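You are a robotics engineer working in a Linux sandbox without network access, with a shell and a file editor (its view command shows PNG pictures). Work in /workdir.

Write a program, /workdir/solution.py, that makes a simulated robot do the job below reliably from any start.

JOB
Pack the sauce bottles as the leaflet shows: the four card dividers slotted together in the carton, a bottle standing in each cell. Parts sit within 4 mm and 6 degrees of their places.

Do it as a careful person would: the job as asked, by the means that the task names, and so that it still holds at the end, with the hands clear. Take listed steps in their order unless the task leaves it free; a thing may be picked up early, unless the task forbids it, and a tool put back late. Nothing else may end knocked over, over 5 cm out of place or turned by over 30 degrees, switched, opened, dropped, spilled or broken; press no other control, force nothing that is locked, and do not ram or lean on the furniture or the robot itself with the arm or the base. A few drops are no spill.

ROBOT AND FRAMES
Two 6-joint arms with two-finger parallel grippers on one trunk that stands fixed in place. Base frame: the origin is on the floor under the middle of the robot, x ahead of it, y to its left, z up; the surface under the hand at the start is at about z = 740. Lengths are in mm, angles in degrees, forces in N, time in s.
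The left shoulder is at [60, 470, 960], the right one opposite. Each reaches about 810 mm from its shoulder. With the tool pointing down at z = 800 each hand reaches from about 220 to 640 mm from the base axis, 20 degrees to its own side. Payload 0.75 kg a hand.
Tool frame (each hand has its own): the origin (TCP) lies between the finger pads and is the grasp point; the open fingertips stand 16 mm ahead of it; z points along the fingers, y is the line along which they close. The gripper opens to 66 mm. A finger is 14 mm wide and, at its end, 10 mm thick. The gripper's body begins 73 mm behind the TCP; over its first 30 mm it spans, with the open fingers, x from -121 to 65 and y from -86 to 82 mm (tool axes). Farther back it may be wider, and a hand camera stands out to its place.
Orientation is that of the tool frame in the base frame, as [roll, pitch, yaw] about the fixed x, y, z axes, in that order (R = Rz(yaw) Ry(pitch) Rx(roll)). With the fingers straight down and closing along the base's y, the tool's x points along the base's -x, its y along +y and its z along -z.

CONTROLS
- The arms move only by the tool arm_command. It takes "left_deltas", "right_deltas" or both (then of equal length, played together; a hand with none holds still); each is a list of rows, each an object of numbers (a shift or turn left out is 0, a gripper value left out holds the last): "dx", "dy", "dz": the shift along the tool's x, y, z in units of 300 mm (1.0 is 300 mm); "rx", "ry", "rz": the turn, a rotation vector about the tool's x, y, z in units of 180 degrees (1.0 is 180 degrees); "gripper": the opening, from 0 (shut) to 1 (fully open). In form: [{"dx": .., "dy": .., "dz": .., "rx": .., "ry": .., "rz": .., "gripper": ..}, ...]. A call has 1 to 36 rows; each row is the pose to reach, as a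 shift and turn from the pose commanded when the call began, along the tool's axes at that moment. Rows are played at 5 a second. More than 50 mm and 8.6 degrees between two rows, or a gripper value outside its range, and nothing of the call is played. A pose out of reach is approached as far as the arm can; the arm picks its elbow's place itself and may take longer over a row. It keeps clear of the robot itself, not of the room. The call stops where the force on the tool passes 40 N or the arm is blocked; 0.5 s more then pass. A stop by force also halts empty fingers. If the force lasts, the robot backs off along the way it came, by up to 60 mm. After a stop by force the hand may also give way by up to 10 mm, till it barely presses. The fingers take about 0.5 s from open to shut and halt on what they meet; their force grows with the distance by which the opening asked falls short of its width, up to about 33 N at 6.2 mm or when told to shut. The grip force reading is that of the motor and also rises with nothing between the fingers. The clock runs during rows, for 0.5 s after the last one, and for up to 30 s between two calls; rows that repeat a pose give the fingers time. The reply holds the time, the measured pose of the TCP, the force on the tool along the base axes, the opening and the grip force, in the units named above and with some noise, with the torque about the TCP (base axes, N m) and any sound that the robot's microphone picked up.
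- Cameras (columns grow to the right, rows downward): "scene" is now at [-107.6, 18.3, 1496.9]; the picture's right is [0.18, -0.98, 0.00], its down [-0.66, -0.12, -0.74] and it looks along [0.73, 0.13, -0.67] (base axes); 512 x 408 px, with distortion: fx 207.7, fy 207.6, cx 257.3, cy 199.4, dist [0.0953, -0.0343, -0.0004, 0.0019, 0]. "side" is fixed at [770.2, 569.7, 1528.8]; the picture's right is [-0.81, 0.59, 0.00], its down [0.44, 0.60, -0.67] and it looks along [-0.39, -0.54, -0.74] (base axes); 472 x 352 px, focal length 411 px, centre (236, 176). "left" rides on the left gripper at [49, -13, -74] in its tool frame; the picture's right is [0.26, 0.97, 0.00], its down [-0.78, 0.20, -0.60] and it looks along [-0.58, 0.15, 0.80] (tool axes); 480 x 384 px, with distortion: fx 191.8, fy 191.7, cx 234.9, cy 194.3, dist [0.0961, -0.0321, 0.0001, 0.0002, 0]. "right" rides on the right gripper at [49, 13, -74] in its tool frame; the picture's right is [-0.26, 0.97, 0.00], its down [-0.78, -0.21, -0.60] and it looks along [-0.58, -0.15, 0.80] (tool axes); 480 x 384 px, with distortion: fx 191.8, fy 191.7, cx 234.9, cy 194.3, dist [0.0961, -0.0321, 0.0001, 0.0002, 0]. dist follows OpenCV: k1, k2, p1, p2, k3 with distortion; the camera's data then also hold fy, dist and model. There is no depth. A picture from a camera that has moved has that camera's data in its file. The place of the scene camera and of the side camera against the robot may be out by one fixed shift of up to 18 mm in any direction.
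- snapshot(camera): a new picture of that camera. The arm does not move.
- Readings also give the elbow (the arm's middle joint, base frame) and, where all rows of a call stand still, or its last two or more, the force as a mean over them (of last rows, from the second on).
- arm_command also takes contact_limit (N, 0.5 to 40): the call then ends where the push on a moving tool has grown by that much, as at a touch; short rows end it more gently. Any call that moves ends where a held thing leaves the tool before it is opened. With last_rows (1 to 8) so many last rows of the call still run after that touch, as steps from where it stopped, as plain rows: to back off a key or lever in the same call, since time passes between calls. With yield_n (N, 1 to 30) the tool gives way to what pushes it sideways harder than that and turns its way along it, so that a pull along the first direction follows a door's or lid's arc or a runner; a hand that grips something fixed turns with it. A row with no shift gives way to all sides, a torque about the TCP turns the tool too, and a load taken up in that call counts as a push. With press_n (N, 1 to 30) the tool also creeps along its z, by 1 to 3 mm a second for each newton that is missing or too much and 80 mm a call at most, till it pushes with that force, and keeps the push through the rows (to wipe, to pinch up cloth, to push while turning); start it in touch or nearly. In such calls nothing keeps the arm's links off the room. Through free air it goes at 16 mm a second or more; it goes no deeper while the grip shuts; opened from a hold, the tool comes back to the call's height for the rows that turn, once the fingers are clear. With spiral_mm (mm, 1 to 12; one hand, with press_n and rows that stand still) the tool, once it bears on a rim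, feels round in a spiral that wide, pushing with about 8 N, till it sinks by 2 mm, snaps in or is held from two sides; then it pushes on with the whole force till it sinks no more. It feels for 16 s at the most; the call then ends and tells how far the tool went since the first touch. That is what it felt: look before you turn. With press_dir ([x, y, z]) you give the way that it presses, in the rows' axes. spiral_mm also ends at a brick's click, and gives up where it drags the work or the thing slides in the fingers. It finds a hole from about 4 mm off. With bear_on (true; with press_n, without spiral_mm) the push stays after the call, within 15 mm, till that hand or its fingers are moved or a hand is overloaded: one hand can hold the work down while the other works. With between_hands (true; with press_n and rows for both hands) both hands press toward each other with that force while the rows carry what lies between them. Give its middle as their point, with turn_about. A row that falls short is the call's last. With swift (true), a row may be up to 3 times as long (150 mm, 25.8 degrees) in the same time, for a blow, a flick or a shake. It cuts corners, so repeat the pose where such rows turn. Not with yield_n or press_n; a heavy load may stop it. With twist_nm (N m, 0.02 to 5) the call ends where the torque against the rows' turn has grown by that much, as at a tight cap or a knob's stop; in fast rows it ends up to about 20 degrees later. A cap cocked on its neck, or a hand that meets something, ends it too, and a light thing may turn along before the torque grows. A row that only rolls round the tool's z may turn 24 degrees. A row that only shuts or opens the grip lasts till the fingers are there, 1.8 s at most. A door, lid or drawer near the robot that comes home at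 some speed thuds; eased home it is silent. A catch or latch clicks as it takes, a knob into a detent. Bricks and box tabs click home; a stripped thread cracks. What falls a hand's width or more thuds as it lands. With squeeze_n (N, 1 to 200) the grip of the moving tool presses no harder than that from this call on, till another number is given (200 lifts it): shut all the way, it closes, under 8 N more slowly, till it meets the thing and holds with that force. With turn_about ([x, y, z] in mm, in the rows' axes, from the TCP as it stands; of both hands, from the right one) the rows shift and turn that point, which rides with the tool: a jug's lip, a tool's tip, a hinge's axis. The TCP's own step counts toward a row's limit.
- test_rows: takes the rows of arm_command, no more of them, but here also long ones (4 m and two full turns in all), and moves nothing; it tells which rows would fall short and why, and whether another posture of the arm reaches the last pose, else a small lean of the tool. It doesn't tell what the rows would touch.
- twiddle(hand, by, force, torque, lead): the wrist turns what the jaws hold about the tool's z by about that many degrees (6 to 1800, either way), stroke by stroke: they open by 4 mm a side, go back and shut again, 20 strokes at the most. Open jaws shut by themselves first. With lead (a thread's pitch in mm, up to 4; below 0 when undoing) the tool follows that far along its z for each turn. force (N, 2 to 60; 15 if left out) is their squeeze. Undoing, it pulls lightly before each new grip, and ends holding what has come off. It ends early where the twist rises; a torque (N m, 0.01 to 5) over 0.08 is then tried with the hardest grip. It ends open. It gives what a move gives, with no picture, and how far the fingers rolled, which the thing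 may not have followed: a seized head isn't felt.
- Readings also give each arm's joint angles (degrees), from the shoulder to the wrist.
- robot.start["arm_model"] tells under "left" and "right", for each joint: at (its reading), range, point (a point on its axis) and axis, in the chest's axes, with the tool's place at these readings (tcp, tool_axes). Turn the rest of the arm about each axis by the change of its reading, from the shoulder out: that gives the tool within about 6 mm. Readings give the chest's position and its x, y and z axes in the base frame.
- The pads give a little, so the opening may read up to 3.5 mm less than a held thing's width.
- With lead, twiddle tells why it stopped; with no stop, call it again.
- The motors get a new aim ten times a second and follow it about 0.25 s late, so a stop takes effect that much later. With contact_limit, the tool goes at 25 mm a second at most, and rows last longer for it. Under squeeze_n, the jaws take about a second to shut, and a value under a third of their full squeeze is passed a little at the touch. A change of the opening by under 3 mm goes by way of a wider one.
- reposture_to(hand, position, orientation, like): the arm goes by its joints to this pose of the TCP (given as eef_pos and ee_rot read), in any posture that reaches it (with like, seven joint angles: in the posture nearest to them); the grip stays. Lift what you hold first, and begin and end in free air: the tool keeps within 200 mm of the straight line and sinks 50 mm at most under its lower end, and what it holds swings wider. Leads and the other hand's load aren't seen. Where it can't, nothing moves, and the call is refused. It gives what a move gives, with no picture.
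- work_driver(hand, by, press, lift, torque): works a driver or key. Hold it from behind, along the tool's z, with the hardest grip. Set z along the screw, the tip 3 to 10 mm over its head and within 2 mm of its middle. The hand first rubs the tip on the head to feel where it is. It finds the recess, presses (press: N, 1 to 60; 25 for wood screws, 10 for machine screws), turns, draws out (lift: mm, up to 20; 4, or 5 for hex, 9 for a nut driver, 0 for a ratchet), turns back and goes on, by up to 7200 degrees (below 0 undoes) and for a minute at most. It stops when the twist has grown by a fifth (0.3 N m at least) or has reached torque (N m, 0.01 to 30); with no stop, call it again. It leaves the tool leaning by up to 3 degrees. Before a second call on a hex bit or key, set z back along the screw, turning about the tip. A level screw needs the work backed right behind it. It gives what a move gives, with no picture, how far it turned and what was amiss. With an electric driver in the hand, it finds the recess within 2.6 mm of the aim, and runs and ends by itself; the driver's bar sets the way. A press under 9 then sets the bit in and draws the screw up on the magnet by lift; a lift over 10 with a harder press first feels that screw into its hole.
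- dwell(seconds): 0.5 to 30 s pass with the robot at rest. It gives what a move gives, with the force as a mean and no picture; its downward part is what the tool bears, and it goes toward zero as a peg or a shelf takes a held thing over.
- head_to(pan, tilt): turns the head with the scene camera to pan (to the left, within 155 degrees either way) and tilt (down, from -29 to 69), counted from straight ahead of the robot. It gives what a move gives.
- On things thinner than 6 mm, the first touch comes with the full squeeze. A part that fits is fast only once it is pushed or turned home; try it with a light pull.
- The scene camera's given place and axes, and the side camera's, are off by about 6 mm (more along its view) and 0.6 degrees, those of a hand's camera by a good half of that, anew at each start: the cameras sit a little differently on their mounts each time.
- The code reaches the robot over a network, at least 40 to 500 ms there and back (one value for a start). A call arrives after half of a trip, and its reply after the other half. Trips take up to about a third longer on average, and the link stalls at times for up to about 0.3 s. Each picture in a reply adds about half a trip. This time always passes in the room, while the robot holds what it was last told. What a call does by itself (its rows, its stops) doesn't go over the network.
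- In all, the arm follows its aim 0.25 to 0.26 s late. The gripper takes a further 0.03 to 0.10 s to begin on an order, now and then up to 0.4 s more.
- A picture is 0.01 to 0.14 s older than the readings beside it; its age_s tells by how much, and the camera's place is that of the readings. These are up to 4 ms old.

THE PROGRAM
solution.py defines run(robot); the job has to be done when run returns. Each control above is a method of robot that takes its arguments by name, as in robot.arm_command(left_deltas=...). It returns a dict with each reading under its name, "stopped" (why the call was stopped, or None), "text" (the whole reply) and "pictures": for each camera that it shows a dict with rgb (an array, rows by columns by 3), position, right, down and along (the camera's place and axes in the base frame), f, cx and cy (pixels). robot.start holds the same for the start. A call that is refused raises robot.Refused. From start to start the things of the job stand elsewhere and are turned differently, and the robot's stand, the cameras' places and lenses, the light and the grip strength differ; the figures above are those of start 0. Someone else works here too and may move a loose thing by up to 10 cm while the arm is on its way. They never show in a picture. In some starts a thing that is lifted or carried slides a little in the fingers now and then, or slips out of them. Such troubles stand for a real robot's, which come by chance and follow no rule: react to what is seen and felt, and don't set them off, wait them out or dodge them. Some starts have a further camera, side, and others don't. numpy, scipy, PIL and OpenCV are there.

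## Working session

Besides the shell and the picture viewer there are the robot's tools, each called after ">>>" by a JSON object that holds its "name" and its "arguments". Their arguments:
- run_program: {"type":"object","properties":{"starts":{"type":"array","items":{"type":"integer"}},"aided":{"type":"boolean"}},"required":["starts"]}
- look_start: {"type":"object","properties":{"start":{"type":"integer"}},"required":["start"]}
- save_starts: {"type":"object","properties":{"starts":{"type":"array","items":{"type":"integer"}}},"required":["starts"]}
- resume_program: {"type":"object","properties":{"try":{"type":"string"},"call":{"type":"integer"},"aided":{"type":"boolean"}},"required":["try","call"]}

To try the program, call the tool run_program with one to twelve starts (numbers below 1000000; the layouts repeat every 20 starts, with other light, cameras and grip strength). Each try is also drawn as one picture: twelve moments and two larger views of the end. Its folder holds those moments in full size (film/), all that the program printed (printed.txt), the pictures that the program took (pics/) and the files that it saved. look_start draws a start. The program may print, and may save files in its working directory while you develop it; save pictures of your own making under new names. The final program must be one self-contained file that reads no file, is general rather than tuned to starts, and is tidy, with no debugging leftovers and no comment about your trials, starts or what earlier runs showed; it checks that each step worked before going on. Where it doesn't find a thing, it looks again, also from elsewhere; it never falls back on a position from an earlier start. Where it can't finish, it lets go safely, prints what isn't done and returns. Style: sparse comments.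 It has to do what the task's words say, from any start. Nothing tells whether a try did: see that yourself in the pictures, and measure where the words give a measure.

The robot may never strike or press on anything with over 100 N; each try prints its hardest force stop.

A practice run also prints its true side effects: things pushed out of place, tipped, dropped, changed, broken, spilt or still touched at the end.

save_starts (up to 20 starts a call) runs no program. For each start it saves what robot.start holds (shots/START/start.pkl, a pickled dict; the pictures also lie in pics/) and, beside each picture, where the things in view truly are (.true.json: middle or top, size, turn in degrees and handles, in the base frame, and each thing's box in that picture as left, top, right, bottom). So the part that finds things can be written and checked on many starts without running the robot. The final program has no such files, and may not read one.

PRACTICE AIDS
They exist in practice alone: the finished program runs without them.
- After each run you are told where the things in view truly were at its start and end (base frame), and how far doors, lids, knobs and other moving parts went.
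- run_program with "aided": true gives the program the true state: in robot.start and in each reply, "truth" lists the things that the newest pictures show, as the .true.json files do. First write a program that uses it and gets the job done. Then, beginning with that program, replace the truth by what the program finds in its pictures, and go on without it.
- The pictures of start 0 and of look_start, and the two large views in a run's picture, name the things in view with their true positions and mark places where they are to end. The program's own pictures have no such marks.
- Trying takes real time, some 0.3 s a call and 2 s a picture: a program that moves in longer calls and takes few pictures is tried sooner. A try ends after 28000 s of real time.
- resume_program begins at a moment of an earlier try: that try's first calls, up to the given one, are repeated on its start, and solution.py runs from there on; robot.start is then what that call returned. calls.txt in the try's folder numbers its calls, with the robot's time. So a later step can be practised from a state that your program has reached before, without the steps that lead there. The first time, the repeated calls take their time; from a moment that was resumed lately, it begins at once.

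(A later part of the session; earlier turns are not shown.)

```bash
cd /workdir && cat dev/p3_world.py dev/p4_scene.py
```

```text
class Trouble(Exception):
    """A step went wrong and may be tried again."""


class Failure(Exception):
    """The job can't be finished."""


class Belief:
    """Joint Gaussian estimate of the arms' errors, the cameras' mounts and the things' places."""

    def __init__(self):
        self.x, self.P, self.slots = np.zeros(0), np.zeros((0, 0)), {}

    def reset(self, key, spread):
        if key not in self.slots:
            self.slots[key] = np.arange(len(self.x), len(self.x) + len(spread))
            self.x, self.P = np.pad(self.x, (0, len(spread))), np.pad(self.P, (0, len(spread)))
        i = self.slots[key]
        self.x[i], self.P[i], self.P[:, i] = 0, 0, 0
        self.P[i, i] = np.square(spread)

    def loosen(self, key, spread):
        i = self.slots[key]
        self.P[i, i] += np.square(spread)

    def fade(self, key, keep, spread):
        i = self.slots[key]
        self.x[i] *= keep
        self.P[i] *= keep
        self.P[:, i] *= keep
        self.P[i, i] += (1 - keep ** 2) * np.square(spread)

    def __getitem__(self, key):
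        return self.x[self.slots[key]]

    def fit(self, view, shape, function, keys, others=()):
        """Fits a shape whose pose in the camera's frame is a function of the state."""
        T = function()
        back, H = inv(T), np.zeros((6, len(self.x)))
        for i in {i for key in keys for i in self.slots[key]}:
            self.x[i] += 0.01
            H[:, i] = untwist(back @ function()) / 0.01
            self.x[i] -= 0.01
        fit = Fit(view, shape, T, H @ self.P @ H.T, others)
        fit.function, fit.H = function, H
        return fit

    def absorb(self, fit):
        gain = self.P @ fit.H.T
        for _ in range(2):
            self.x += gain @ np.linalg.solve(fit.cov, untwist(inv(fit.function()) @ fit.T))
        self.P -= gain @ fit.info @ np.linalg.solve(np.eye(6) + fit.cov @ fit.info, gain.T)
        self.P = (self.P + self.P.T) / 2


class Thing:
    """A rigid thing that stands in the room, or rides with a holder: a hand or another thing."""

    def __init__(self, belief, name, shape=None):
        self.belief, self.name, self.shape = belief, name, shape
        self.holder = self.base = self.pivot = None
        self.seatings = 0

    def place(self, T, spread, holder=None, pivot=0.0):
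        self.holder, self.base, self.pivot = holder, T @ shift(0, 0, pivot), shift(0, 0, -pivot)
        self.belief.reset(self, spread)

    def local(self):
        return self.base @ twist(self.belief[self]) @ self.pivot

    def pose(self):
        return self.holder.pose() @ self.local() if self.holder else self.local()

    def distance(self, P):
        return self.shape.distance(apply(inv(self.pose()), P))

    def roam(self):
        """How far it may have strayed unseen."""
        if isinstance(self.holder, Arm):
            return [4, 0, 4, 0, 5, 0]
        return [2, 2, 5, 2, 2, 1] if self.holder else [6, 6, 0, 0, 0, 3]

    @property
    def keys(self):
        return [self] + (self.holder.keys if self.holder else [])

    @property
    def at(self):
        return self.pose()[:3, 3]

    @property
    def yaw(self):
        return heading(self.pose()[:3, 0])


class Head:
    def __init__(self, robot, belief):
        self.robot, self.belief, self.keys, self.given = robot, belief, [self], None
        belief.reset(self, [12, 12, 12, 0.6, 0.6, 0.6])

    def snapshot(self):
        self.robot.head_to(pan=0, tilt=52)
        view = View(self.robot.snapshot(camera="scene")["pictures"]["scene"])
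        self.belief.loosen(self, [1, 1, 1, 0.05, 0.05, 0.05])
        self.given = view.given
        return view

    def camera(self):
        return self.given @ twist(self.belief[self])


class Arm:
    OPEN = 66.0
    WOBBLE = np.array([1.5, 1.5, 1.5, 0.5, 0.5, 0.5])

    def __init__(self, robot, side, belief):
        self.robot, self.side, self.belief = robot, side, belief
        self.kin = Kinematics(robot.start, side)
        self.way = -self.kin.sign
        self.mount = pose(Rotation.from_euler("xyz", [-36.67, 0, 90 - 14.85 * self.way], degrees=True).as_matrix(),
                          [48.6, -12.9 * self.way, -73.9])
        self.keys = [side + name for name in (" joints", " sag", " wobble", " mount")]
        spreads = ([0.6, 0.6, 0.9, 2, 2, 2], [0, 0.08, 0.15, 1.5, 1.5, 0], self.WOBBLE, [3, 3, 3, 0.35, 0.35, 0.35])
        for key, spread in zip(self.keys, spreads):
            belief.reset(key, spread)
        self.home = hand_pose((280, 380 * self.way, 1090), -20 * self.way)
        self.load, self.opening, self.held, self.held_gap, self.calibrations = 0.0, self.OPEN, None, 0.0, 0
        self.drag = np.outer([1, -1], [0.33, 0.34, 0.24, 0.22, 0.17, 0.34])
        self.q = self.command = None
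        self.take(robot.start)

    def take(self, reply):
        self.gap = reply[self.side + "_finger_gap"]
        turn = Rotation.from_euler("xyz", reply[self.side + "_ee_rot"], degrees=True)
        self.set_reading(pose(turn.as_matrix(), reply[self.side + "_eef_pos"]))

    def set_reading(self, T):
        q = self.kin.inverse(T)
        if self.q is not None:
            self.belief.fade(self.keys[2], np.exp(-norm(q - self.q) / 60), self.WOBBLE)
        self.read, self.q = T, q

    def pose(self, q=None):
        """Where the tool truly is at these joint readings."""
        q = self.q if q is None else q
        offset, sag, wobble = (self.belief[key] for key in self.keys[:3])
        return self.kin.forward(q + offset + sag * self.kin.weight(q, self.load)) @ twist(wobble)

    def camera_in_hand(self):
        return self.mount @ twist(self.belief[self.keys[3]])

    def camera(self):
        return self.pose() @ self.camera_in_hand()

    def viewpoint(self, target, lean, distance):
        """The pose that shows the target frame's origin beyond the fingers, seen along its heading."""
        T = hand_pose((0, 0, 0), heading(target[:3, 0]), lean)
        return shift(*(target[:3, 3] - apply(T @ self.mount, distance * unit(np.array([0, -0.54, 1]))))) @ T

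    def body(self):
        """Convex sets of points that wrap the hand, the forearm and the upper arm."""
        shoulder, elbow, wrist = self.kin.chain(self.q)[2][1:4]
        cube = np.array(list(itertools.product((-45, 45), repeat=3)))
        return [apply(self.pose(), HAND_HULL), np.vstack([wrist + cube, elbow + cube]), np.vstack([elbow + cube, shoulder + cube])]

    def calibrate(self, view):
        fit = self.belief.fit(view.without_shadows(), Fingers(self.gap), lambda: inv(self.camera_in_hand()), self.keys[3:])
        if fit.score > 0.55:
            self.belief.absorb(fit)
            self.calibrations += 1

    def snapshot(self):
        view = View(self.robot.snapshot(camera=self.side)["pictures"][self.side])
        self.set_reading(view.given @ inv(self.mount))
        self.belief.loosen(self.keys[2], self.WOBBLE / 6)
        if self.calibrations < 3 and self.gap > 28:
            self.calibrate(view)
        return view

    def reading_for(self, T):
        """The pose that is read when the tool is truly at T."""
        reading = self.kin.clamp(T)
        for _ in range(4):
            reading = self.kin.clamp(reading @ inv(self.pose(self.kin.inverse(reading))) @ T)
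        return reading

    def reposture(self, T):
        """Goes to an absolute pose, which fixes the commanded pose that later rows count from."""
        self.take(self.robot.reposture_to(hand=self.side, position=T[:3, 3].tolist(),
                                          orientation=Rotation.from_matrix(T[:3, :3]).as_euler("xyz", degrees=True).tolist()))
        self.command = T

    def send(self, poses):
        steps, last = [], self.command
        for T in poses:
            move = untwist(inv(last) @ T)
            count = int(max(norm(move[:3]) / 48, norm(move[3:]) / 8.3)) + 1
            steps += [blend(last, T, (i + 1) / count) for i in range(count)]
            last = T
        while steps:
            moves = (untwist(inv(self.command) @ T) for T in steps[:36])
            values = [np.r_[move[:3] / 300, move[3:] / 180, self.opening / self.OPEN]
                      for move in itertools.takewhile(lambda move: norm(move[3:]) < 170, moves)]
            rows = [dict(zip(("dx", "dy", "dz", "rx", "ry", "rz", "gripper"), row.tolist())) for row in values]
            reply = self.robot.arm_command(**{self.side + "_deltas": rows})
            self.command, steps = steps[len(rows) - 1], steps[len(rows):]
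            self.take(reply)
            if reply["stopped"]:
                self.command = self.read.copy()
                raise Trouble("the %s arm stopped: %s" % (self.side, reply["stopped"].split(";")[0].split(": ")[-1]))

    def lag(self):
        return self.q - self.kin.inverse(self.command)

    def trail(self, q, ways):
        """How far the joints trail their commands, by friction and weight, after running these ways."""
        torque = self.kin.weight(q, self.load)
        return np.where(ways > 0, self.drag[1], self.drag[0]) + 0.14 * torque - 0.05 * ways * np.abs(torque)

    def go(self, *targets, speed=60.0, opening=None, free=True):
        """Moves in straight lines, leading each joint by what its friction makes it trail."""
        self.opening = self.opening if opening is None else opening
        path, A = [], self.read
        for B in map(self.reading_for, targets):
            step = untwist(inv(A) @ B)
            count = int(max(norm(step[:3]) / speed, norm(step[3:]) / (0.3 * speed)) * 5) + 1
            shares = np.arange(1, count + 1) / count
            if speed > 70 and count > 2:
                shares = np.arange(1, count + 4) / (count + 3)
                shares = 0.4 * shares + 0.3 * (1 - np.cos(np.pi * shares))
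            path += [self.kin.inverse(self.kin.clamp(blend(A, B, t))) for t in shares]
            A = B
        start, last, lag, ways, poses = self.q, self.q, self.lag(), np.zeros(6), []
        for q in path:
            moved = np.abs(q - last) > 0.04
            ways, last = np.where(moved, np.sign(q - last), ways), np.where(moved, q, last)
            poses.append(self.kin.clamp(self.kin.forward(q - np.where(ways != 0, self.trail(q, ways), lag))))
        self.send(poses)
        if free:
            surprise = np.clip(self.lag() - self.trail(self.q, ways), -0.5, 0.5) * ((self.q - start) * ways > 0.3)
            self.drag += 0.25 * surprise * [ways < 0, ways > 0]

    def miss(self, T, points=((0, 0, 8),)):
        """How far these tool points lie beside their places at T, and how far above."""
        offsets = apply(self.pose(), points) - apply(T, points)
        return norm(offsets[:, :2], axis=1).max(), offsets[:, 2].mean()

    def settle(self, T, within, points=((0, 0, 8),)):
        for _ in range(4):
            beside, above = self.miss(T, points)
            if beside < within and abs(above) < 2.5:
                return
            self.go(T, speed=25)
            within *= 1.15

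    def grip(self, opening):
        self.opening = opening
        if opening:
            self.held, self.load = None, 0.0
        self.send([self.command] * 2)

    def hold(self, thing, T, height, load):
        """The fingers centre and square what they grip: only its place in their plane is free."""
        local = inv(self.pose()) @ T @ shift(0, 0, height)
        local = pose(ry(heading(local[[2, 0], 2])), local[:3, 3] * (1, 0, 1)) @ shift(0, 0, -height)
        thing.place(local, [1.5, 0.4, 1.2, 0.3, 1.5, 0.3], self, height)
        self.held, self.load, self.held_gap = thing, load, self.gap

    def holds(self):
        return self.held is not None and self.gap > 0.55 * self.held_gap

    def check_hold(self):
        if not self.holds():
            raise Trouble("the %s has slipped out of the fingers" % self.held.name)

    def release(self, opening, height):
        self.grip(opening)
        now = self.pose()
        self.go(shift(0, 0, 20) @ now, self.kin.lean_out(shift(0, 0, height) @ now))

    def lift(self):
        self.go(shift(0, 0, 38) @ self.pose(), speed=45)
        self.rise()
        self.check_hold()

    def headroom(self, T):
        """How far the tool must rise from T for it and its load to pass over all things."""
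        points = apply(self.held.local(), self.held.shape.corners()) if self.held else hand_points(self.opening)
        return max(TABLE + BOX_HIGH + 22 - apply(T, points)[:, 2].min(), 0)

    def above(self, T):
        """The lowest clear pose at or above T."""
        T = self.kin.lean_out(shift(0, 0, self.headroom(T)) @ T)
        return shift(0, 0, self.headroom(T)) @ T

    def rise(self):
        now = self.pose()
        if self.headroom(now) > 4:
            self.go(shift(0, 0, min(self.headroom(now), 30)) @ now, self.above(now))

    def travel(self, T, opening=None):
        """Goes over all things to T, or to the lowest clear place above it."""
        self.rise()
        T = self.above(T)
        if norm(untwist(inv(self.pose()) @ T)) > 4 or opening not in (None, self.opening):
            self.go(T, speed=110 if self.held else 170, opening=opening)

    def face(self, target, lean, distance):
        """Brings the camera to a viewpoint, leaning more where the arm is too short for it."""
        poses = [self.viewpoint(target, lean + more, distance) for more in (0, 10, 20)]
        self.travel(next(filter(self.kin.reaches, poses), poses[-1]), self.OPEN)

    def park(self):
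        if norm(self.pose()[:3, 3] - self.home[:3, 3]) > 40:
            self.travel(self.home)




PLACES = [shift(0, (k - 1.5) * RACK_PITCH, RACK_FLOOR) for k in range(4)]
SLOTS = [pose(rz(yaw), (x * PITCH, y * PITCH, BOX_FLOOR)) for x, y, yaw in ((0.5, 0, -90), (-0.5, 0, -90), (0, 0.5, 0), (0, -0.5, 0))]
CELLS = [shift(x * PITCH, y * PITCH, BOX_FLOOR) for x in (1, 0, -1) for y in (1, 0, -1)]


def standing(p, yaw=0.0):
    return pose(rz(yaw), (p[0], p[1], TABLE))


def nearest_cell(p):
    return int(np.argmin([norm(T[:2, 3] - p[:2]) for T in CELLS]))


def beside(T, P):
    """How far these points lie from the carton's footprint at T."""
    return norm(np.maximum(np.abs(apply(inv(T), P)[..., :2]) - BOX_HALF, 0), axis=-1)


class Scene:
    """Where the carton, the rack, the dividers and the bottles are, as the cameras show them."""
    FRESH = [20, 20, 0.3, 0.1, 0.1, 6]

    def __init__(self, belief, arms):
        self.belief, self.arms = belief, arms
        self.carton, self.rack = Thing(belief, "carton"), Thing(belief, "rack")
        self.stock, self.slots_up, self.seated = [0, 1, 2, 3], None, []
        self.card, self.bottles = None, []
        self.rebuild()

    def rebuild(self):
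        ups = (0, 1) if self.slots_up is None else self.slots_up
        self.rack.shape = Blocks(rack_boxes() + [box for k in self.stock for box in turned(card_boxes(k in ups), PLACES[k])])
        self.carton.shape = Blocks(carton_boxes() + [box for k in self.seated for box in turned(card_boxes(k < 2), SLOTS[k])])

    def things(self):
        return [thing for thing in [self.carton, self.rack, self.card] + self.bottles if thing and thing.base is not None]

    def loose(self):
        return [bottle for bottle in self.bottles if not bottle.holder]

    def packed(self):
        return [bottle for bottle in self.bottles if bottle.holder is self.carton]

    def free_cells(self):
        taken = [nearest_cell(bottle.local()[:3, 3]) for bottle in self.packed()]
        return [k for k in range(len(CELLS)) if k not in taken]

    def misplaced(self):
        """Packed bottles that stand high or far from the middle of their cells, and are worth seating again."""
        found = []
        for bottle in self.packed():
            cap = apply(bottle.local(), (0, 0, CAP_HIGH))
            off = cap - apply(CELLS[nearest_cell(cap)], (0, 0, CAP_HIGH))
            if (norm(off[:2]) > 3.1 and bottle.seatings < 2) or (off[2] > 5 and bottle.seatings < 3):
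                found.append(bottle)
        return found

    def clearance(self, T, opening, but=None):
        P = apply(T, hand_points(opening))
        near = [thing for thing in self.things() if thing is not but and norm(thing.at - T[:3, 3]) < 280]
        return min([thing.distance(P).min() for thing in near], default=100.0)

    def view(self, eye):
        view = eye.snapshot()
        view.eye, back = eye, inv(eye.camera())
        for arm in self.arms:
            Fingers(arm.gap).hide(view, back @ arm.pose())
            for part in arm.body() if arm is not eye else ():
                view.cover(apply(back, part), 2)
        return view

    def measure(self, view, thing):
        eye = view.eye
        others = [(other.shape, inv(eye.camera()) @ other.pose()) for other in self.things() if other is not thing]
        return self.belief.fit(view, thing.shape, lambda: inv(eye.camera()) @ thing.pose(), eye.keys + thing.keys, others)

    def track(self, view, thing, need=0.5):
        """True where the thing shows at or near its place, False where it doesn't, None where that place is hidden."""
        if thing is self.card and thing.holder is view.eye:
            return None
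        fit = self.measure(view, thing)
        if fit.count < 20:
            return None
        if fit.score < 0.7:
            saved = self.belief.P.copy()
            self.belief.loosen(thing, thing.roam())
            wide = self.measure(view, thing)
            if wide.score > max(fit.score + 0.1, need):
                fit = wide
            else:
                self.belief.P = saved
        if fit.score > need:
            self.belief.absorb(fit)
        return fit.score > need

    def look(self, eye, *things):
        view = self.view(eye)
        for thing in things:
            if not self.track(view, thing):
                raise Trouble("the %s isn't where it was" % thing.name)
        return view

    def find_box(self, view, thing):
        """Looks for the carton or the rack at its last place, then all over the table."""
        last = None if thing.base is None else thing.pose()
        if last is not None:
            self.belief.loosen(thing, [1, 1, 0, 0, 0, 0.5])
            if self.track(view, thing, 0.55):
                return True
        period = 90 if thing is self.carton else 180
        usual = thing.yaw if last is not None else 0 if thing is self.carton else -50
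        seeds = [standing(T[:3, 3], usual + wrap(heading(T[:3, 0]) + turn - usual, period))
                 for T in footprints(view, view.eye.camera()) for turn in range(0, period, 90)]
        if last is not None:
            seeds += [shift(x, y, 0) @ last for x, y in itertools.product((-80, -40, 0, 40, 80), repeat=2)]
        best, best_score = last, 0.55
        for T in seeds:
            thing.place(T, self.FRESH)
            fit = self.measure(view, thing)
            if fit.count > 40 and fit.score > best_score:
                best, best_score = T, fit.score
            if best_score > 0.7:
                break
        if best is None:
            thing.base = None
            return False
        thing.place(best, self.FRESH)
        return bool(self.track(view, thing, 0.55))

    def find_bottles(self, view):
        """Confirms or forgets the known bottles on the table and adds new ones."""
        for bottle in self.loose():
            self.belief.loosen(bottle, [0.5, 0.5, 0, 0, 0, 0])
            if self.track(view, bottle, 0.45) is False:
                self.bottles.remove(bottle)
        camera = view.eye.camera()
        for ray, _ in sorted(cap_rays(view), key=lambda cap: -cap[1]):
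            ray = camera[:3, :3] @ unit(ray)
            p = camera[:3, 3] + ray * (TABLE + CAP_HIGH - camera[2, 3]) / min(ray[2], -1e-3)
            if ray[2] > -0.3 or norm(p[:2] - (450, 0)) > 560 or any(norm(p[:2] - other.at[:2]) < 30 for other in self.bottles):
                continue
            bottle = Thing(self.belief, "bottle", Bottle())
            if self.carton.base is None or beside(self.carton.pose(), p) > 5:
                bottle.place(standing(p), [7, 7, 0.3, 0.1, 0.1, 0])
            else:
                cell = nearest_cell(apply(inv(self.carton.pose()), p))
                if len(self.seated) < len(SLOTS) or cell not in self.free_cells():
                    continue
                bottle.place(CELLS[cell], [1.5, 1.5, 4, 1, 1, 0], self.carton)
            fit = self.measure(view, bottle)
            if fit.count > 20 and fit.score > 0.52:
                self.belief.absorb(fit)
                self.bottles.append(bottle)

    def read_slots(self, view):
        """Tells the dividers that stand with their slots up by the notches in their top edges."""
        depth = []
        for T in PLACES:
            x = np.arange(-45, 45.1, 0.5)
            X = apply(inv(view.eye.camera()) @ self.rack.pose() @ T, np.c_[x, 0 * x, 0 * x + CARD_HIGH])
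            level = lookup(view.log, view.pix(X)).mean(1)
            dips = (ndimage.median_filter(level, 41) - level) * view.shows(X)
            depth.append(sum(dips[np.abs(x - middle) < 4].max() for middle in (-PITCH / 2, PITCH / 2)))
        order = np.argsort(depth)
        if depth[order[2]] > depth[order[1]] + 0.08:
            self.slots_up = order[2:].tolist()
            self.rebuild()
```

```bash
cd /workdir && cat dev/p1_geom.py dev/p2_vision.py
```

```text
"""Packs nine sauce bottles into a carton with four slotted card dividers."""
import copy
import functools
import itertools

import cv2
import numpy as np
from numpy.linalg import inv, norm
from scipy import ndimage
from scipy.optimize import linear_sum_assignment
from scipy.spatial import Delaunay
from scipy.spatial.distance import cdist
from scipy.spatial.transform import Rotation

TABLE = 740.0
BOX_HALF, BOX_HIGH, BOX_WALL, BOX_FLOOR = 78.5, 104.0, 3.8, 4.5
PAD_FACE, PAD_TOP, PITCH, SLIT = 67.5, 85.5, 46.0, 4.0
CARD_HALF, CARD_HIGH, CARD_THICK = 73.0, 80.0, 3.0
RACK_FLOOR, RACK_PITCH = 6.0, 45.0
BOTTLE_R, BOTTLE_HIGH, CAP_HIGH, CAP_WIDE = 19.0, 96.0, 90.0, 21.6
REACH = 591.0
UP = np.array([0.0, 0.0, 1.0])
DOWN = np.diag([-1.0, 1.0, -1.0])
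HAND_HULL = np.array(list(itertools.product(np.linspace(-121, 65, 7), np.linspace(-86, 86, 7), (-73, -110, -150)))
                     + list(itertools.product((-45, 0, 45), (-45, 0, 45), (-190, -230))))


def rz(deg):
    c, s = np.cos(np.radians(deg)), np.sin(np.radians(deg))
    return np.array([[c, -s, 0], [s, c, 0], [0, 0, 1]])


def ry(deg):
    c, s = np.cos(np.radians(deg)), np.sin(np.radians(deg))
    return np.array([[c, 0, s], [0, 1, 0], [-s, 0, c]])


def pose(R=np.eye(3), p=(0, 0, 0)):
    T = np.eye(4)
    T[:3, :3], T[:3, 3] = R, p
    return T


def shift(x, y, z):
    return pose(p=(x, y, z))


def twist(v):
    """Pose from a shift (mm) and a rotation vector (degrees)."""
    return pose(cv2.Rodrigues(np.radians(np.asarray(v[3:], float)))[0], v[:3])


def untwist(T):
    R = T[:3, :3]
    v = np.array([R[2, 1] - R[1, 2], R[0, 2] - R[2, 0], R[1, 0] - R[0, 1]]) / 2
    if np.trace(R) > 2.99:
        return np.r_[T[:3, 3], np.degrees(v) * (1 + v @ v / 6)]
    return np.r_[T[:3, 3], Rotation.from_matrix(R).as_rotvec(degrees=True)]


def blend(A, B, t):
    return A @ twist(untwist(inv(A) @ B) * t)


def apply(T, P):
    return np.asarray(P, float) @ T[:3, :3].T + T[:3, 3]


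def unit(v):
    return v / np.maximum(norm(v, axis=-1, keepdims=True), 1e-9)


def wrap(deg, period=360.0):
    return (deg + period / 2) % period - period / 2


def heading(v):
    return np.degrees(np.arctan2(v[1], v[0]))


def tilt(T):
    return np.degrees(np.arccos(np.clip(T[2, 2], -1, 1)))


def hand_pose(p, yaw, lean=0.0):
    """Fingers down, leaning toward the heading yaw, closing across it."""
    return pose(rz(yaw) @ ry(-lean) @ DOWN, p)


@functools.lru_cache(None)
def hand_points(opening):
    """Points on the fingers and on the front of the gripper's body, in the tool frame."""
    z, marks = np.arange(17.0, -54, -5), [-53, -34, -13, 12.7, 18]
    back, front = np.interp(z, marks, [28, 18, 13.5, 7.9, 6]), np.interp(z, marks, [-27, -21, -14, -4.8, -4])
    thick = np.interp(z, marks, [26, 22, 15, 5, 4])
    fingers = [np.c_[x, way * (opening / 2 + y), z] for x in (back, front, 0 * z) for y in (0 * z, thick) for way in (-1, 1)]
    return np.vstack(fingers + [list(itertools.product(np.linspace(-121, 65, 14), np.linspace(-86, 86, 13), [-73]))])


class Kinematics:
    UPPER, FOREARM, HAND = np.array([59.55, 0, 300.0]), 300.0, 199.8
    JOINTS = [0, 1, 3, 4, 5, 6]

    def __init__(self, start, side):
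        model = start["arm_model"][side]
        self.shoulder = np.add(model["point"][1], np.round(start["chest position"]))
        self.sign = np.sign(model["axis"][0][2])
        self.range = np.array(model["range"])[self.JOINTS]

    def chain(self, q):
        """Tool pose, joint axes and a point on each axis."""
        s = self.sign
        R0 = rz(s * q[0])
        elbow = self.shoulder + R0 @ ry(q[1]) @ self.UPPER
        R1 = R0 @ ry(q[1] + q[2])
        wrist = elbow + R1[:, 2] * self.FOREARM
        R2 = R1 @ rz(s * q[3])
        R3 = R2 @ ry(q[4]) @ rz(s * q[5])
        axes = np.array([s * UP, R0[:, 1], R0[:, 1], s * R1[:, 2], R2[:, 1], s * R3[:, 2]])
        points = np.array([self.shoulder, self.shoulder, elbow, wrist, wrist, wrist])
        return pose(R3, wrist + R3[:, 2] * self.HAND), axes, points

    def forward(self, q):
        return self.chain(q)[0]

    def stretch(self, T):
        return norm(T[:3, 3] - T[:3, 2] * self.HAND - self.shoulder)

    def inverse(self, T):
        w = T[:3, 3] - T[:3, 2] * self.HAND - self.shoulder
        a, b, d = norm(self.UPPER), self.FOREARM, norm(w)
        bend = np.arccos(min((d * d - a * a - b * b) / (2 * a * b), 1))
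        upper = np.arctan2(norm(w[:2]), w[2]) - np.arctan2(b * np.sin(bend), a + b * np.cos(bend))
        offset = np.arctan2(self.UPPER[0], self.UPPER[2])
        q1, q2 = np.degrees([upper - offset, bend + offset])
        R = (rz(heading(w)) @ ry(q1 + q2)).T @ T[:3, :3]
        q4 = np.degrees(np.arccos(np.clip(R[2, 2], -1, 1)))
        s = self.sign
        return np.array([s * heading(w), q1, q2, s * heading(R[:, 2]), q4, s * heading([-R[2, 0], R[2, 1]])])

    def clamp(self, T, limit=600.0):
        """T, drawn toward the shoulder as far as the arm's length demands."""
        excess = max(self.stretch(T) - limit, 0)
        return shift(*(-excess * unit(T[:3, 3] - T[:3, 2] * self.HAND - self.shoulder))) @ T

    def lean_out(self, T):
        """T, leaned away from the shoulder as far as the arm's length demands."""
        R = rz(heading(T[:3, 3] - self.shoulder))
        leaned = [pose(R @ ry(-lean) @ R.T @ T[:3, :3], T[:3, 3]) for lean in np.arange(0, 12.1, 0.5)]
        return next((L for L in leaned if self.stretch(L) < REACH + 5), leaned[-1])

    def reaches(self, T, limit=REACH):
        if not 150 < self.stretch(T) < limit:
            return False
        q = self.inverse(T)
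        return q[4] > 14 and abs(q[3]) < 100 and (q > self.range[:, 0] + 4).all() and (q < self.range[:, 1] - 4).all()

    def weight(self, q, load):
        """Gravity torque on each joint (N m) with a load (kg) at the fingers."""
        T, axes, points = self.chain(q)
        elbow, wrist = points[2], points[3]
        parts = [(0.9, (self.shoulder + elbow) / 2, 2), (0.8, (elbow + wrist) / 2, 3),
                 (0.9, wrist + T[:3, 2] * 90, 6), (load, T[:3, 3], 6)]
        torque = np.zeros(6)
        for mass, at, n in parts:
            arm = at - points[:n]
            torque[:n] += mass * 0.00981 * (axes[:n, 1] * arm[:, 0] - axes[:n, 0] * arm[:, 1])
        return torque


# Colour steps across an edge, as weights on log RGB, and which of them parts two materials.
WARMER = np.array([1.0, 0.0, -1.0])
BRIGHTER = np.ones(3) / 3 / 0.22
REDDER = np.array([1.0, -1.0, 0.0]) / 0.3
YELLOWER = np.array([0.0, 1.0, -1.0]) / 0.35
ROOM, PAD, CARD, LIT, GROOVE, KRAFT, WOOD, RED, LABEL, CAP = range(10)
STEPS = np.zeros((10, 10, 3))
for inner, outers, change in (
        (CARD, [ROOM], WARMER / 0.2), (CARD, [PAD], WARMER / 0.13), (LIT, [ROOM], WARMER / 0.2), (LIT, [PAD], WARMER / 0.13),
        (LIT, [CARD, KRAFT], BRIGHTER), (GROOVE, [PAD, CARD, LIT], -BRIGHTER),
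        (KRAFT, [ROOM, PAD], WARMER / 0.25), (KRAFT, [CARD], WARMER / 0.09),
        (WOOD, [ROOM], WARMER / 0.25), (WOOD, [CARD, LIT], WARMER / 0.2), (LABEL, [ROOM], 2 * REDDER),
        (RED, [ROOM, PAD, CARD, LIT, KRAFT, WOOD, LABEL], REDDER),
        (CAP, [ROOM, PAD, CARD, LIT, KRAFT, WOOD, RED, LABEL], YELLOWER)):
    STEPS[inner, outers], STEPS[outers, inner] = change, -change


def lookup(image, uv):
    flat = uv.reshape(-1, 2).astype(np.float32)
    grid = np.vstack([flat, np.zeros((1024 - len(flat) % 1024, 2), np.float32)]).reshape(-1, 1024, 2)
    out = cv2.remap(image, grid, None, cv2.INTER_LINEAR, borderMode=cv2.BORDER_REPLICATE)
    return out.reshape((-1,) + image.shape[2:])[:len(flat)].reshape(uv.shape[:-1] + image.shape[2:])


class View:
    def __init__(self, picture):
        self.rgb = picture["rgb"]
        U, _, V = np.linalg.svd(np.c_[picture["right"], picture["down"], picture["along"]])
        self.given = pose(U @ V, picture["position"])
        self.f = np.array([picture["f"], picture.get("fy", picture["f"])])
        self.c = np.array([picture["cx"], picture["cy"]])
        self.dist = np.array(picture.get("dist", np.zeros(5)), float)
        self.size = np.array(self.rgb.shape[1::-1])
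        self.smooth = cv2.GaussianBlur(self.rgb.astype(np.float32), (0, 0), 0.5)
        self.log = np.log(cv2.GaussianBlur(self.smooth, (0, 0), 0.5) + 6)
        self.free = np.ones(self.rgb.shape[:2], np.uint8)

    def without_shadows(self):
        """The same view with all dark tones alike, so that only the fingers' outer edges show."""
        view = copy.copy(self)
        view.log = np.maximum(self.log, np.percentile(self.log, 90) - 0.95)
        return view

    def pix(self, X):
        depth = np.maximum(X[..., 2], 1e-3)
        x, y = X[..., 0] / depth, X[..., 1] / depth
        r2 = np.minimum(x * x + y * y, 3.0)
        k1, k2, p1, p2, k3 = self.dist
        g = 1 + r2 * (k1 + r2 * (k2 + r2 * k3))
        u = x * g + 2 * p1 * x * y + p2 * (r2 + 2 * x * x)
        v = y * g + p1 * (r2 + 2 * y * y) + 2 * p2 * x * y
        return np.stack([u, v], -1) * self.f + self.c

    def rays(self, uv):
        K = np.array([[self.f[0], 0, self.c[0]], [0, self.f[1], self.c[1]], [0, 0, 1]])
        uv = np.asarray(uv, float).reshape(-1, 1, 2)
        xy = cv2.undistortPointsIter(uv, K, self.dist, None, None, (3, 30, 1e-6))[:, 0]
        return np.c_[xy, np.ones(len(xy))]

    def shows(self, X):
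        uv = self.pix(X)
        inside = (X[..., 2] > 15) & (uv > 3).all(-1) & (uv < self.size - 4).all(-1)
        inside &= np.hypot(X[..., 0], X[..., 1]) < 1.55 * X[..., 2]
        return inside & (lookup(self.free, np.clip(uv, -1, 1e3)) > 0)

    def cover(self, X, margin):
        """Rules out the pixels in the convex hull of these camera-frame points."""
        X = X[(X[:, 2] > 10) & (norm(X[:, :2], axis=1) < 2.5 * X[:, 2])]
        if len(X) < 3:
            return
        hull = cv2.convexHull(self.pix(X).astype(np.int32))
        cv2.fillConvexPoly(self.free, hull, 0)
        cv2.polylines(self.free, [hull], True, 0, 2 * margin + 1)

    def normals(self, T, P, along, outward):
        """Picture normals of edges through P, on the side that outward points to."""
        uv = self.pix(apply(T, P))
        t = unit(self.pix(apply(T, P + along * 0.1)) - uv)
        n = np.c_[-t[:, 1], t[:, 0]]
        rate = ((self.pix(apply(T, P + outward * 0.1)) - uv) * n).sum(1) / 0.1
        return n * np.where(rate < 0, -1, 1)[:, None], np.abs(rate)

    def slopes(self, T, P, n):
        uv = self.pix(apply(T, P))
        return np.stack([((self.pix(apply(T @ twist(e * 0.01), P)) - uv) * n).sum(1) / 0.01 for e in np.eye(6)], 1)

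    def across(self, image, uv, n, offsets):
        t = np.c_[n[:, 1], -n[:, 0]]
        line = uv[:, None] + offsets[None, :, None] * n[:, None]
        return sum(lookup(image, line + k * t[:, None]) for k in (-1, 0, 1)) / 3

    def edges(self, uv, n, want, reach):
        """Offset along n, to a fraction of a pixel, and strength of the best matching edge."""
        offsets = np.arange(-reach - 2, reach + 2.01, 0.5)
        level = (self.across(self.log, uv, n, offsets) * want[:, None]).sum(2)
        colour = self.across(self.smooth, uv, n, offsets)
        step = level[:, 6:] - level[:, :-6]
        k = (step * (1 - 0.4 * (offsets[3:-3] / (reach + 1)) ** 2)).argmax(1)
        row = np.arange(len(uv))
        rise = ((colour[:, 2:] - colour[:, :-2]) * unit(colour[row, k + 6] - colour[row, k])[:, None]).sum(2)
        near = np.clip(k[:, None] + np.arange(5), 1, rise.shape[1] - 2)
        j = near[row, rise[row[:, None], near].argmax(1)]
        a, b, c = rise[row, j - 1], rise[row, j], rise[row, j + 1]
        fine = np.clip(0.5 * (a - c) / np.minimum(a - 2 * b + c, -1e-6), -1, 1)
        return offsets[1:-1][j] + 0.5 * fine, np.clip((step[row, k] - 0.3) / 0.6, 0, 1)


def cast(bodies, rays):
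    """Distance to, and material of, what each camera ray meets first."""
    depth, material = np.full(len(rays), np.inf), np.full(len(rays), ROOM)
    for shape, T in bodies:
        low, high = apply(T, shape.bounds)
        i = np.nonzero(norm(np.cross(rays, low + high), axis=1) < norm(high - low))[0]
        if len(i):
            d, m = shape.cast(inv(T)[:3, 3], rays[i] @ T[:3, :3])
            material[i] = np.where(d < depth[i], m, material[i])
            depth[i] = np.minimum(d, depth[i])
    return depth, material


class Shape:
    def corners(self):
        return np.array(list(itertools.product(*self.bounds.T)))

    def outline(self, view, T, others, side=1.2):
        """Points on the edges that show, their normals in the picture and the colour steps due there."""
        bodies, eye = [(self, T)] + list(others), inv(T)[:3, 3]
        P, along = self.lines(eye)
        X = apply(T, P)
        i = np.nonzero(view.shows(X))[0]
        i = i[cast(bodies, unit(X[i]))[0] > norm(X[i], axis=1) - self.DEEP]
        outward = unit(np.cross(P[i] - eye, along[i]))
        n, rate = view.normals(T, P[i], along[i], outward)
        step = outward @ T[:3, :3].T * (side / np.maximum(rate, 1e-3))[:, None]
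        want = STEPS[cast(bodies, unit(X[i] + step))[1], cast(bodies, unit(X[i] - step))[1]]
        good = want.any(1)
        return P[i][good], n[good], want[good]


class Blocks(Shape):
    """A body of boxes (low corner, high corner, material); a LIT box is card with a light top edge."""
    DEEP = 1.0

    def __init__(self, boxes, gap=3.0):
        self.low, self.high, self.material = (np.array(v) for v in zip(*boxes))
        self.bounds = np.array([self.low.min(0), self.high.max(0)])
        P, along = [], []
        for (low, high, material), axis in itertools.product(boxes, range(3)):
            count = int((high[axis] - low[axis] - 5) / gap) * (material != GROOVE)
            for u, v in itertools.product((low, high), repeat=2):
                p = np.zeros((max(count, 0), 3))
                p[:, axis] = np.linspace(low[axis] + 4, high[axis] - 4, len(p))
                p[:, (axis + 1) % 3], p[:, (axis + 2) % 3] = u[(axis + 1) % 3], v[(axis + 2) % 3]
                P.append(p)
                along.append(np.tile(np.eye(3)[axis], (len(p), 1)))
        self.P, self.along = np.vstack(P), np.vstack(along)

    def lines(self, eye):
        return self.P, self.along

    def cast(self, origin, rays):
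        rays = np.where(np.abs(rays) < 1e-9, 1e-9, rays)[:, None]
        a, b = (self.low - origin) / rays, (self.high - origin) / rays
        enter, leave = np.minimum(a, b), np.maximum(a, b).min(2)
        depth = enter.max(2)
        depth = np.where((depth < leave) & (depth > 0), depth, np.inf)
        k, row = depth.argmin(1), np.arange(len(rays))
        material = self.material[k]
        return depth[row, k], np.where((material == LIT) & (enter[row, k].argmax(1) < 2), CARD, material)

    def distance(self, P):
        return norm(np.maximum(np.maximum(self.low - P[:, None], P[:, None] - self.high), 0), axis=2).min(1)


class Bottle(Shape):
    """Cones stacked along z: height, radius and the material from there up."""
    PROFILE = [(0.0, 0.0, RED), (0.1, 18.0, RED), (13.1, 19.0, LABEL), (45.7, 19.0, RED), (55.8, 18.4, RED),
               (76.0, 8.3, RED), (79.7, 8.3, CAP), (79.8, 10.8, CAP), (95.9, 10.8, CAP), (96.0, 0.0, CAP)]
    RINGS, SIDES = (2, 3, 4, 7, 8), (2, 3, 4, 7)
    DEEP = 3.0
    bounds = np.array([[-BOTTLE_R, -BOTTLE_R, 0], [BOTTLE_R, BOTTLE_R, BOTTLE_HIGH]])

    def __init__(self):
        self.z, self.r, self.material = (np.array(v) for v in zip(*self.PROFILE))
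        self.slope = np.diff(self.r) / np.diff(self.z)

    def lines(self, eye):
        P, along = [], []
        for k in self.RINGS:
            a = np.linspace(0, 2 * np.pi, int(24 + 1.5 * self.r[k]), endpoint=False)
            P.append(np.c_[self.r[k] * np.cos(a), self.r[k] * np.sin(a), 0 * a + self.z[k]])
            along.append(np.c_[-np.sin(a), np.cos(a), 0 * a])
        for k in self.SIDES:
            graze = (self.r[k] + self.slope[k] * (eye[2] - self.z[k])) / max(norm(eye[:2]), 1e-6)
            for way in (-1, 1) if abs(graze) < 0.95 else ():
                a = np.arctan2(eye[1], eye[0]) + way * np.arccos(graze)
                line = np.array([self.slope[k] * np.cos(a), self.slope[k] * np.sin(a), 1])
                rise = np.arange(2.0, self.z[k + 1] - self.z[k] - 1, 2.5)
                P.append([self.r[k] * np.cos(a), self.r[k] * np.sin(a), self.z[k]] + rise[:, None] * line)
                along.append(np.tile(unit(line), (len(rise), 1)))
        return np.vstack(P), np.vstack(along)

    def cast(self, origin, rays):
        r, grow = self.r[:-1] + self.slope * (origin[2] - self.z[:-1]), self.slope * rays[:, 2:]
        a = (rays[:, :2] ** 2).sum(1)[:, None] - grow ** 2
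        b = (rays[:, :2] @ origin[:2])[:, None] - r * grow
        square = b * b - a * (origin[:2] @ origin[:2] - r * r)
        depth = (-b - np.sqrt(np.maximum(square, 0))) / np.where(np.abs(a) < 1e-9, 1e-9, a)
        z = origin[2] + depth * rays[:, 2:]
        depth = np.where((square > 0) & (depth > 0) & (z >= self.z[:-1]) & (z <= self.z[1:]), depth, np.inf)
        return depth.min(1), self.material[depth.argmin(1)]

    def distance(self, P):
        z = np.clip(P[:, 2], 0.1, BOTTLE_HIGH - 0.1)
        return np.hypot(np.maximum(norm(P[:, :2], axis=1) - np.interp(z, self.z, self.r), 0), P[:, 2] - z)


def turned(boxes, T):
    corners = [(apply(T, low), apply(T, high), material) for low, high, material in boxes]
    return [(np.minimum(a, b), np.maximum(a, b), material) for a, b, material in corners]


def carton_boxes():
    h, i, s = BOX_HALF, BOX_HALF - BOX_WALL, PITCH / 2
    side = [((i, -h, 2), (h, h, BOX_HIGH), KRAFT)]
    for a, b in ((-i, -s - SLIT / 2), (-s + SLIT / 2, s - SLIT / 2), (s + SLIT / 2, i)):
        side.append(((PAD_FACE, a, BOX_FLOOR), (i, b, PAD_TOP), PAD))
    side += [((PAD_FACE, y - SLIT / 2, BOX_FLOOR), (i, y + SLIT / 2, PAD_TOP - 3), GROOVE) for y in (-s, s)]
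    floor = [((-i, -i, 2), (i, i, BOX_FLOOR), KRAFT)]
    return floor + [box for k in range(4) for box in turned(side, pose(rz(90 * k)))]


def card_boxes(slots_up):
    """A divider along x, standing on z = 0."""
    h, t, s, half = CARD_HALF, CARD_THICK / 2, PITCH / 2, CARD_HIGH / 2
    whole, cut = ((0, half), (half, CARD_HIGH))[::1 if slots_up else -1]
    boxes = [((-h, -t, whole[0]), (h, t, whole[1]), CARD if slots_up else LIT)]
    for a, b in ((-h, -s - SLIT / 2), (-s + SLIT / 2, s - SLIT / 2), (s + SLIT / 2, h)):
        boxes.append(((a, -t, cut[0]), (b, t, cut[1]), LIT if slots_up else CARD))
    return boxes + [((x - SLIT / 2, -t, max(cut[0], 2)), (x + SLIT / 2, t, min(cut[1], CARD_HIGH - 2)), GROOVE) for x in (-s, s)]


def rack_boxes():
    boxes = [((-62, -85, 0), (62, 85, RACK_FLOOR), WOOD)]
    for x, y in itertools.product((-50, 50), RACK_PITCH * np.arange(-2, 3)):
        boxes.append(((x - 8, max(y - 20.5, -85), RACK_FLOOR), (x + 8, min(y + 20.5, 85), 30), WOOD))
    return boxes


class Fingers:
    """The outline of both fingers in the tool frame."""
    LINES = (((7.9, 4.9, 12.7), (13.5, 15.0, -13.3), (1, 0, 0), 14),
             ((-4.8, 1.1, 12.7), (-23.7, 6.0, -43.3), (-1, 0, 0), 24),
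             ((-4.0, 0.7, 16.4), (2.0, 0.7, 18.2), (0, 0, 1), 4))
    PARTS = (((7, 1, 17), (-5, 1, 18), (7, 4, 16), (-5, 4, 17), (18, 4, -34), (18, 22, -34), (-27, 6, -52), (-27, 24, -52)),
             ((18, 4, -34), (18, 23, -34), (26, 4, -40), (26, 24, -40), (28, 5, -48), (28, 24, -48), (20, 6, -60),
              (20, 26, -60), (-27, 6, -52), (-27, 26, -52), (-20, 4, -75), (-20, 26, -75)))

    def __init__(self, gap):
        self.gap = gap

    def both(self, P):
        return [(np.add(P, [0, self.gap / 2, 0])) * [1, k, 1] for k in (-1, 1)]

    def hide(self, view, T):
        for part in self.PARTS:
            for P in self.both(part):
                view.cover(apply(T, P), 4)

    def outline(self, view, T, others):
        lines = [(np.linspace(a, b, count), unit(b - a), outward) for *ends, outward, count in self.LINES
                 for a, b in self.both(ends)]
        P = np.vstack([line[0] for line in lines])
        along, outward = (np.vstack([np.tile(line[k], (len(line[0]), 1)) for line in lines]) for k in (1, 2))
        return P, view.normals(T, P, along, outward)[0], np.tile(BRIGHTER * 0.7, (len(P), 1))


class Fit:
    """Finds a shape's pose in a picture, from a guess with covariance."""

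    def __init__(self, view, shape, guess, cov, others=()):
        self.view, self.shape, self.guess, self.others = view, shape, guess, others
        self.cov = cov + 1e-6 * np.eye(6)
        self.T, self.info, self.score, self.count = guess, np.zeros((6, 6)), 0.0, 0
        if self.search(self.cov) > 12:
            self.search(self.cov / 9)
        for reach in (3, 2, 2):
            self.polish(reach)

    def outline(self):
        P, n, want = self.shape.outline(self.view, self.T, self.others)
        return P, n, want, self.view.pix(apply(self.T, P)), self.view.slopes(self.T, P, n)

    def search(self, cov):
        P, n, want, uv, J = self.outline()
        if len(P) < 12:
            return 0
        keep = np.linspace(0, len(P) - 1, min(len(P), 220)).astype(int)
        n, want, uv, J = n[keep], want[keep], uv[keep], J[keep]
        spread = np.sqrt(np.einsum("ij,jk,ik->i", J, cov, J))
        reach = int(min(3.5 * np.percentile(spread, 85), 60))
        if reach < 3:
            return reach
        level = (self.view.across(self.view.log, uv, n, np.arange(-reach - 1.5, reach + 2)) * want[:, None]).sum(2)
        table = np.clip(level[:, 3:] - level[:, :-3], -0.3, 1)
        rng = np.random.default_rng(0)
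        root, weight = np.linalg.cholesky(cov), inv(cov)
        tries = 1.3 * rng.normal(size=(3000, 6)) @ root.T
        for scale in np.geomspace(0.5, 0.4 / reach, 8):
            soft = ndimage.gaussian_filter1d(ndimage.maximum_filter1d(table, 1 + 2 * int(scale * reach / 8)),
                                             max(0.6, scale * reach / 10))
            cell = np.clip(np.rint(tries @ J.T).astype(int) + reach, 0, 2 * reach)
            merit = soft[np.arange(len(J)), cell].mean(1) - 0.004 * np.einsum("ij,jk,ik->i", tries, weight, tries)
            best = tries[np.argsort(-merit)[:60]]
            a, b, c = best[rng.integers(0, len(best), (3, 1500))]
            tries = np.vstack([best, a + 0.4 * (b - c) * rng.random((1500, 1)) + scale * rng.normal(size=(1500, 6)) @ root.T])
        self.T = self.T @ twist(best[0])
        return reach

    def polish(self, reach):
        P, n, want, uv, J = self.outline()
        self.count = len(P)
        if len(P) < 12:
            self.score = 0.0
            return
        offset, strength = self.view.edges(uv, n, want, reach)
        drift, prior, step = untwist(inv(self.guess) @ self.T), inv(self.cov), np.zeros(6)
        trust = 1 / (0.3 + len(P) / 150)
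        for width in (reach, reach * 0.6, reach * 0.4):
            w = trust * strength / (1 + ((offset - J @ step) / width) ** 2) ** 2
            self.info = J.T @ (J * w[:, None])
            step = np.linalg.solve(self.info + prior, J.T @ (w * offset) - prior @ drift)
        self.T = self.T @ twist(step)
        slack = 0.8 + 0.35 * norm(J[:, :3], axis=1)
        self.points, self.support = P, strength * (np.abs(offset - J @ step) < slack)
        self.score = self.support.mean()


def cap_rays(view):
    """Camera rays through the middles of yellow spots, and the spots' areas."""
    red, green, blue = np.moveaxis(view.log, 2, 0)
    yellow = (green - blue > 0.6) & (red - green < 0.42) & (green > np.log(35)) & (view.free > 0)
    _, _, stats, middles = cv2.connectedComponentsWithStats(yellow.astype(np.uint8))
    return [(view.rays(uv)[0], area) for uv, area in zip(middles[1:], stats[1:, 4]) if area > 4]


def footprints(view, camera, cell=5.0):
    """Poses of the best carton-sized squares that hide the table's colour."""
    x, y = np.meshgrid(np.arange(170, 760, cell), np.arange(-450, 560, cell), indexing="ij")
    layers = []
    for height in (8, 75):
        X = apply(inv(camera), np.dstack([x, y, 0 * x + TABLE + height]))
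        red, green, blue = np.moveaxis(lookup(view.log, view.pix(X)), 2, 0)
        seen = view.shows(X)
        lit = seen & (green > np.percentile(view.log[..., 1], 90) - 1.3)
        if lit.sum() < 100:
            return []
        warmth = np.clip((red - green - np.percentile((red - green)[lit], 25) - 0.1) / 0.12, -1, 1)
        layers.append(np.where(lit, warmth, -1.0 * seen))
    solid, side = np.minimum(*layers).astype(np.float32), np.arange(-130, 131, cell)
    yaws, merit = np.arange(-45, 45, 7.5), []
    for yaw in yaws:
        edge = np.abs(np.dstack(np.meshgrid(side, side, indexing="ij")) @ rz(yaw)[:2, :2]).max(2)
        merit.append(cv2.filter2D(solid, -1, (edge < 75) / 900 - (np.abs(edge - 90) < 10) / 1200))
    merit, found = np.array(merit), []
    for _ in range(4):
        k, i, j = np.unravel_index(merit.argmax(), merit.shape)
        if merit[k, i, j] > 0.2:
            found.append(pose(rz(yaws[k]), (x[i, j], y[i, j], TABLE)))
        merit[:, np.hypot(x - x[i, j], y - y[i, j]) < 110] = 0
    return found
```

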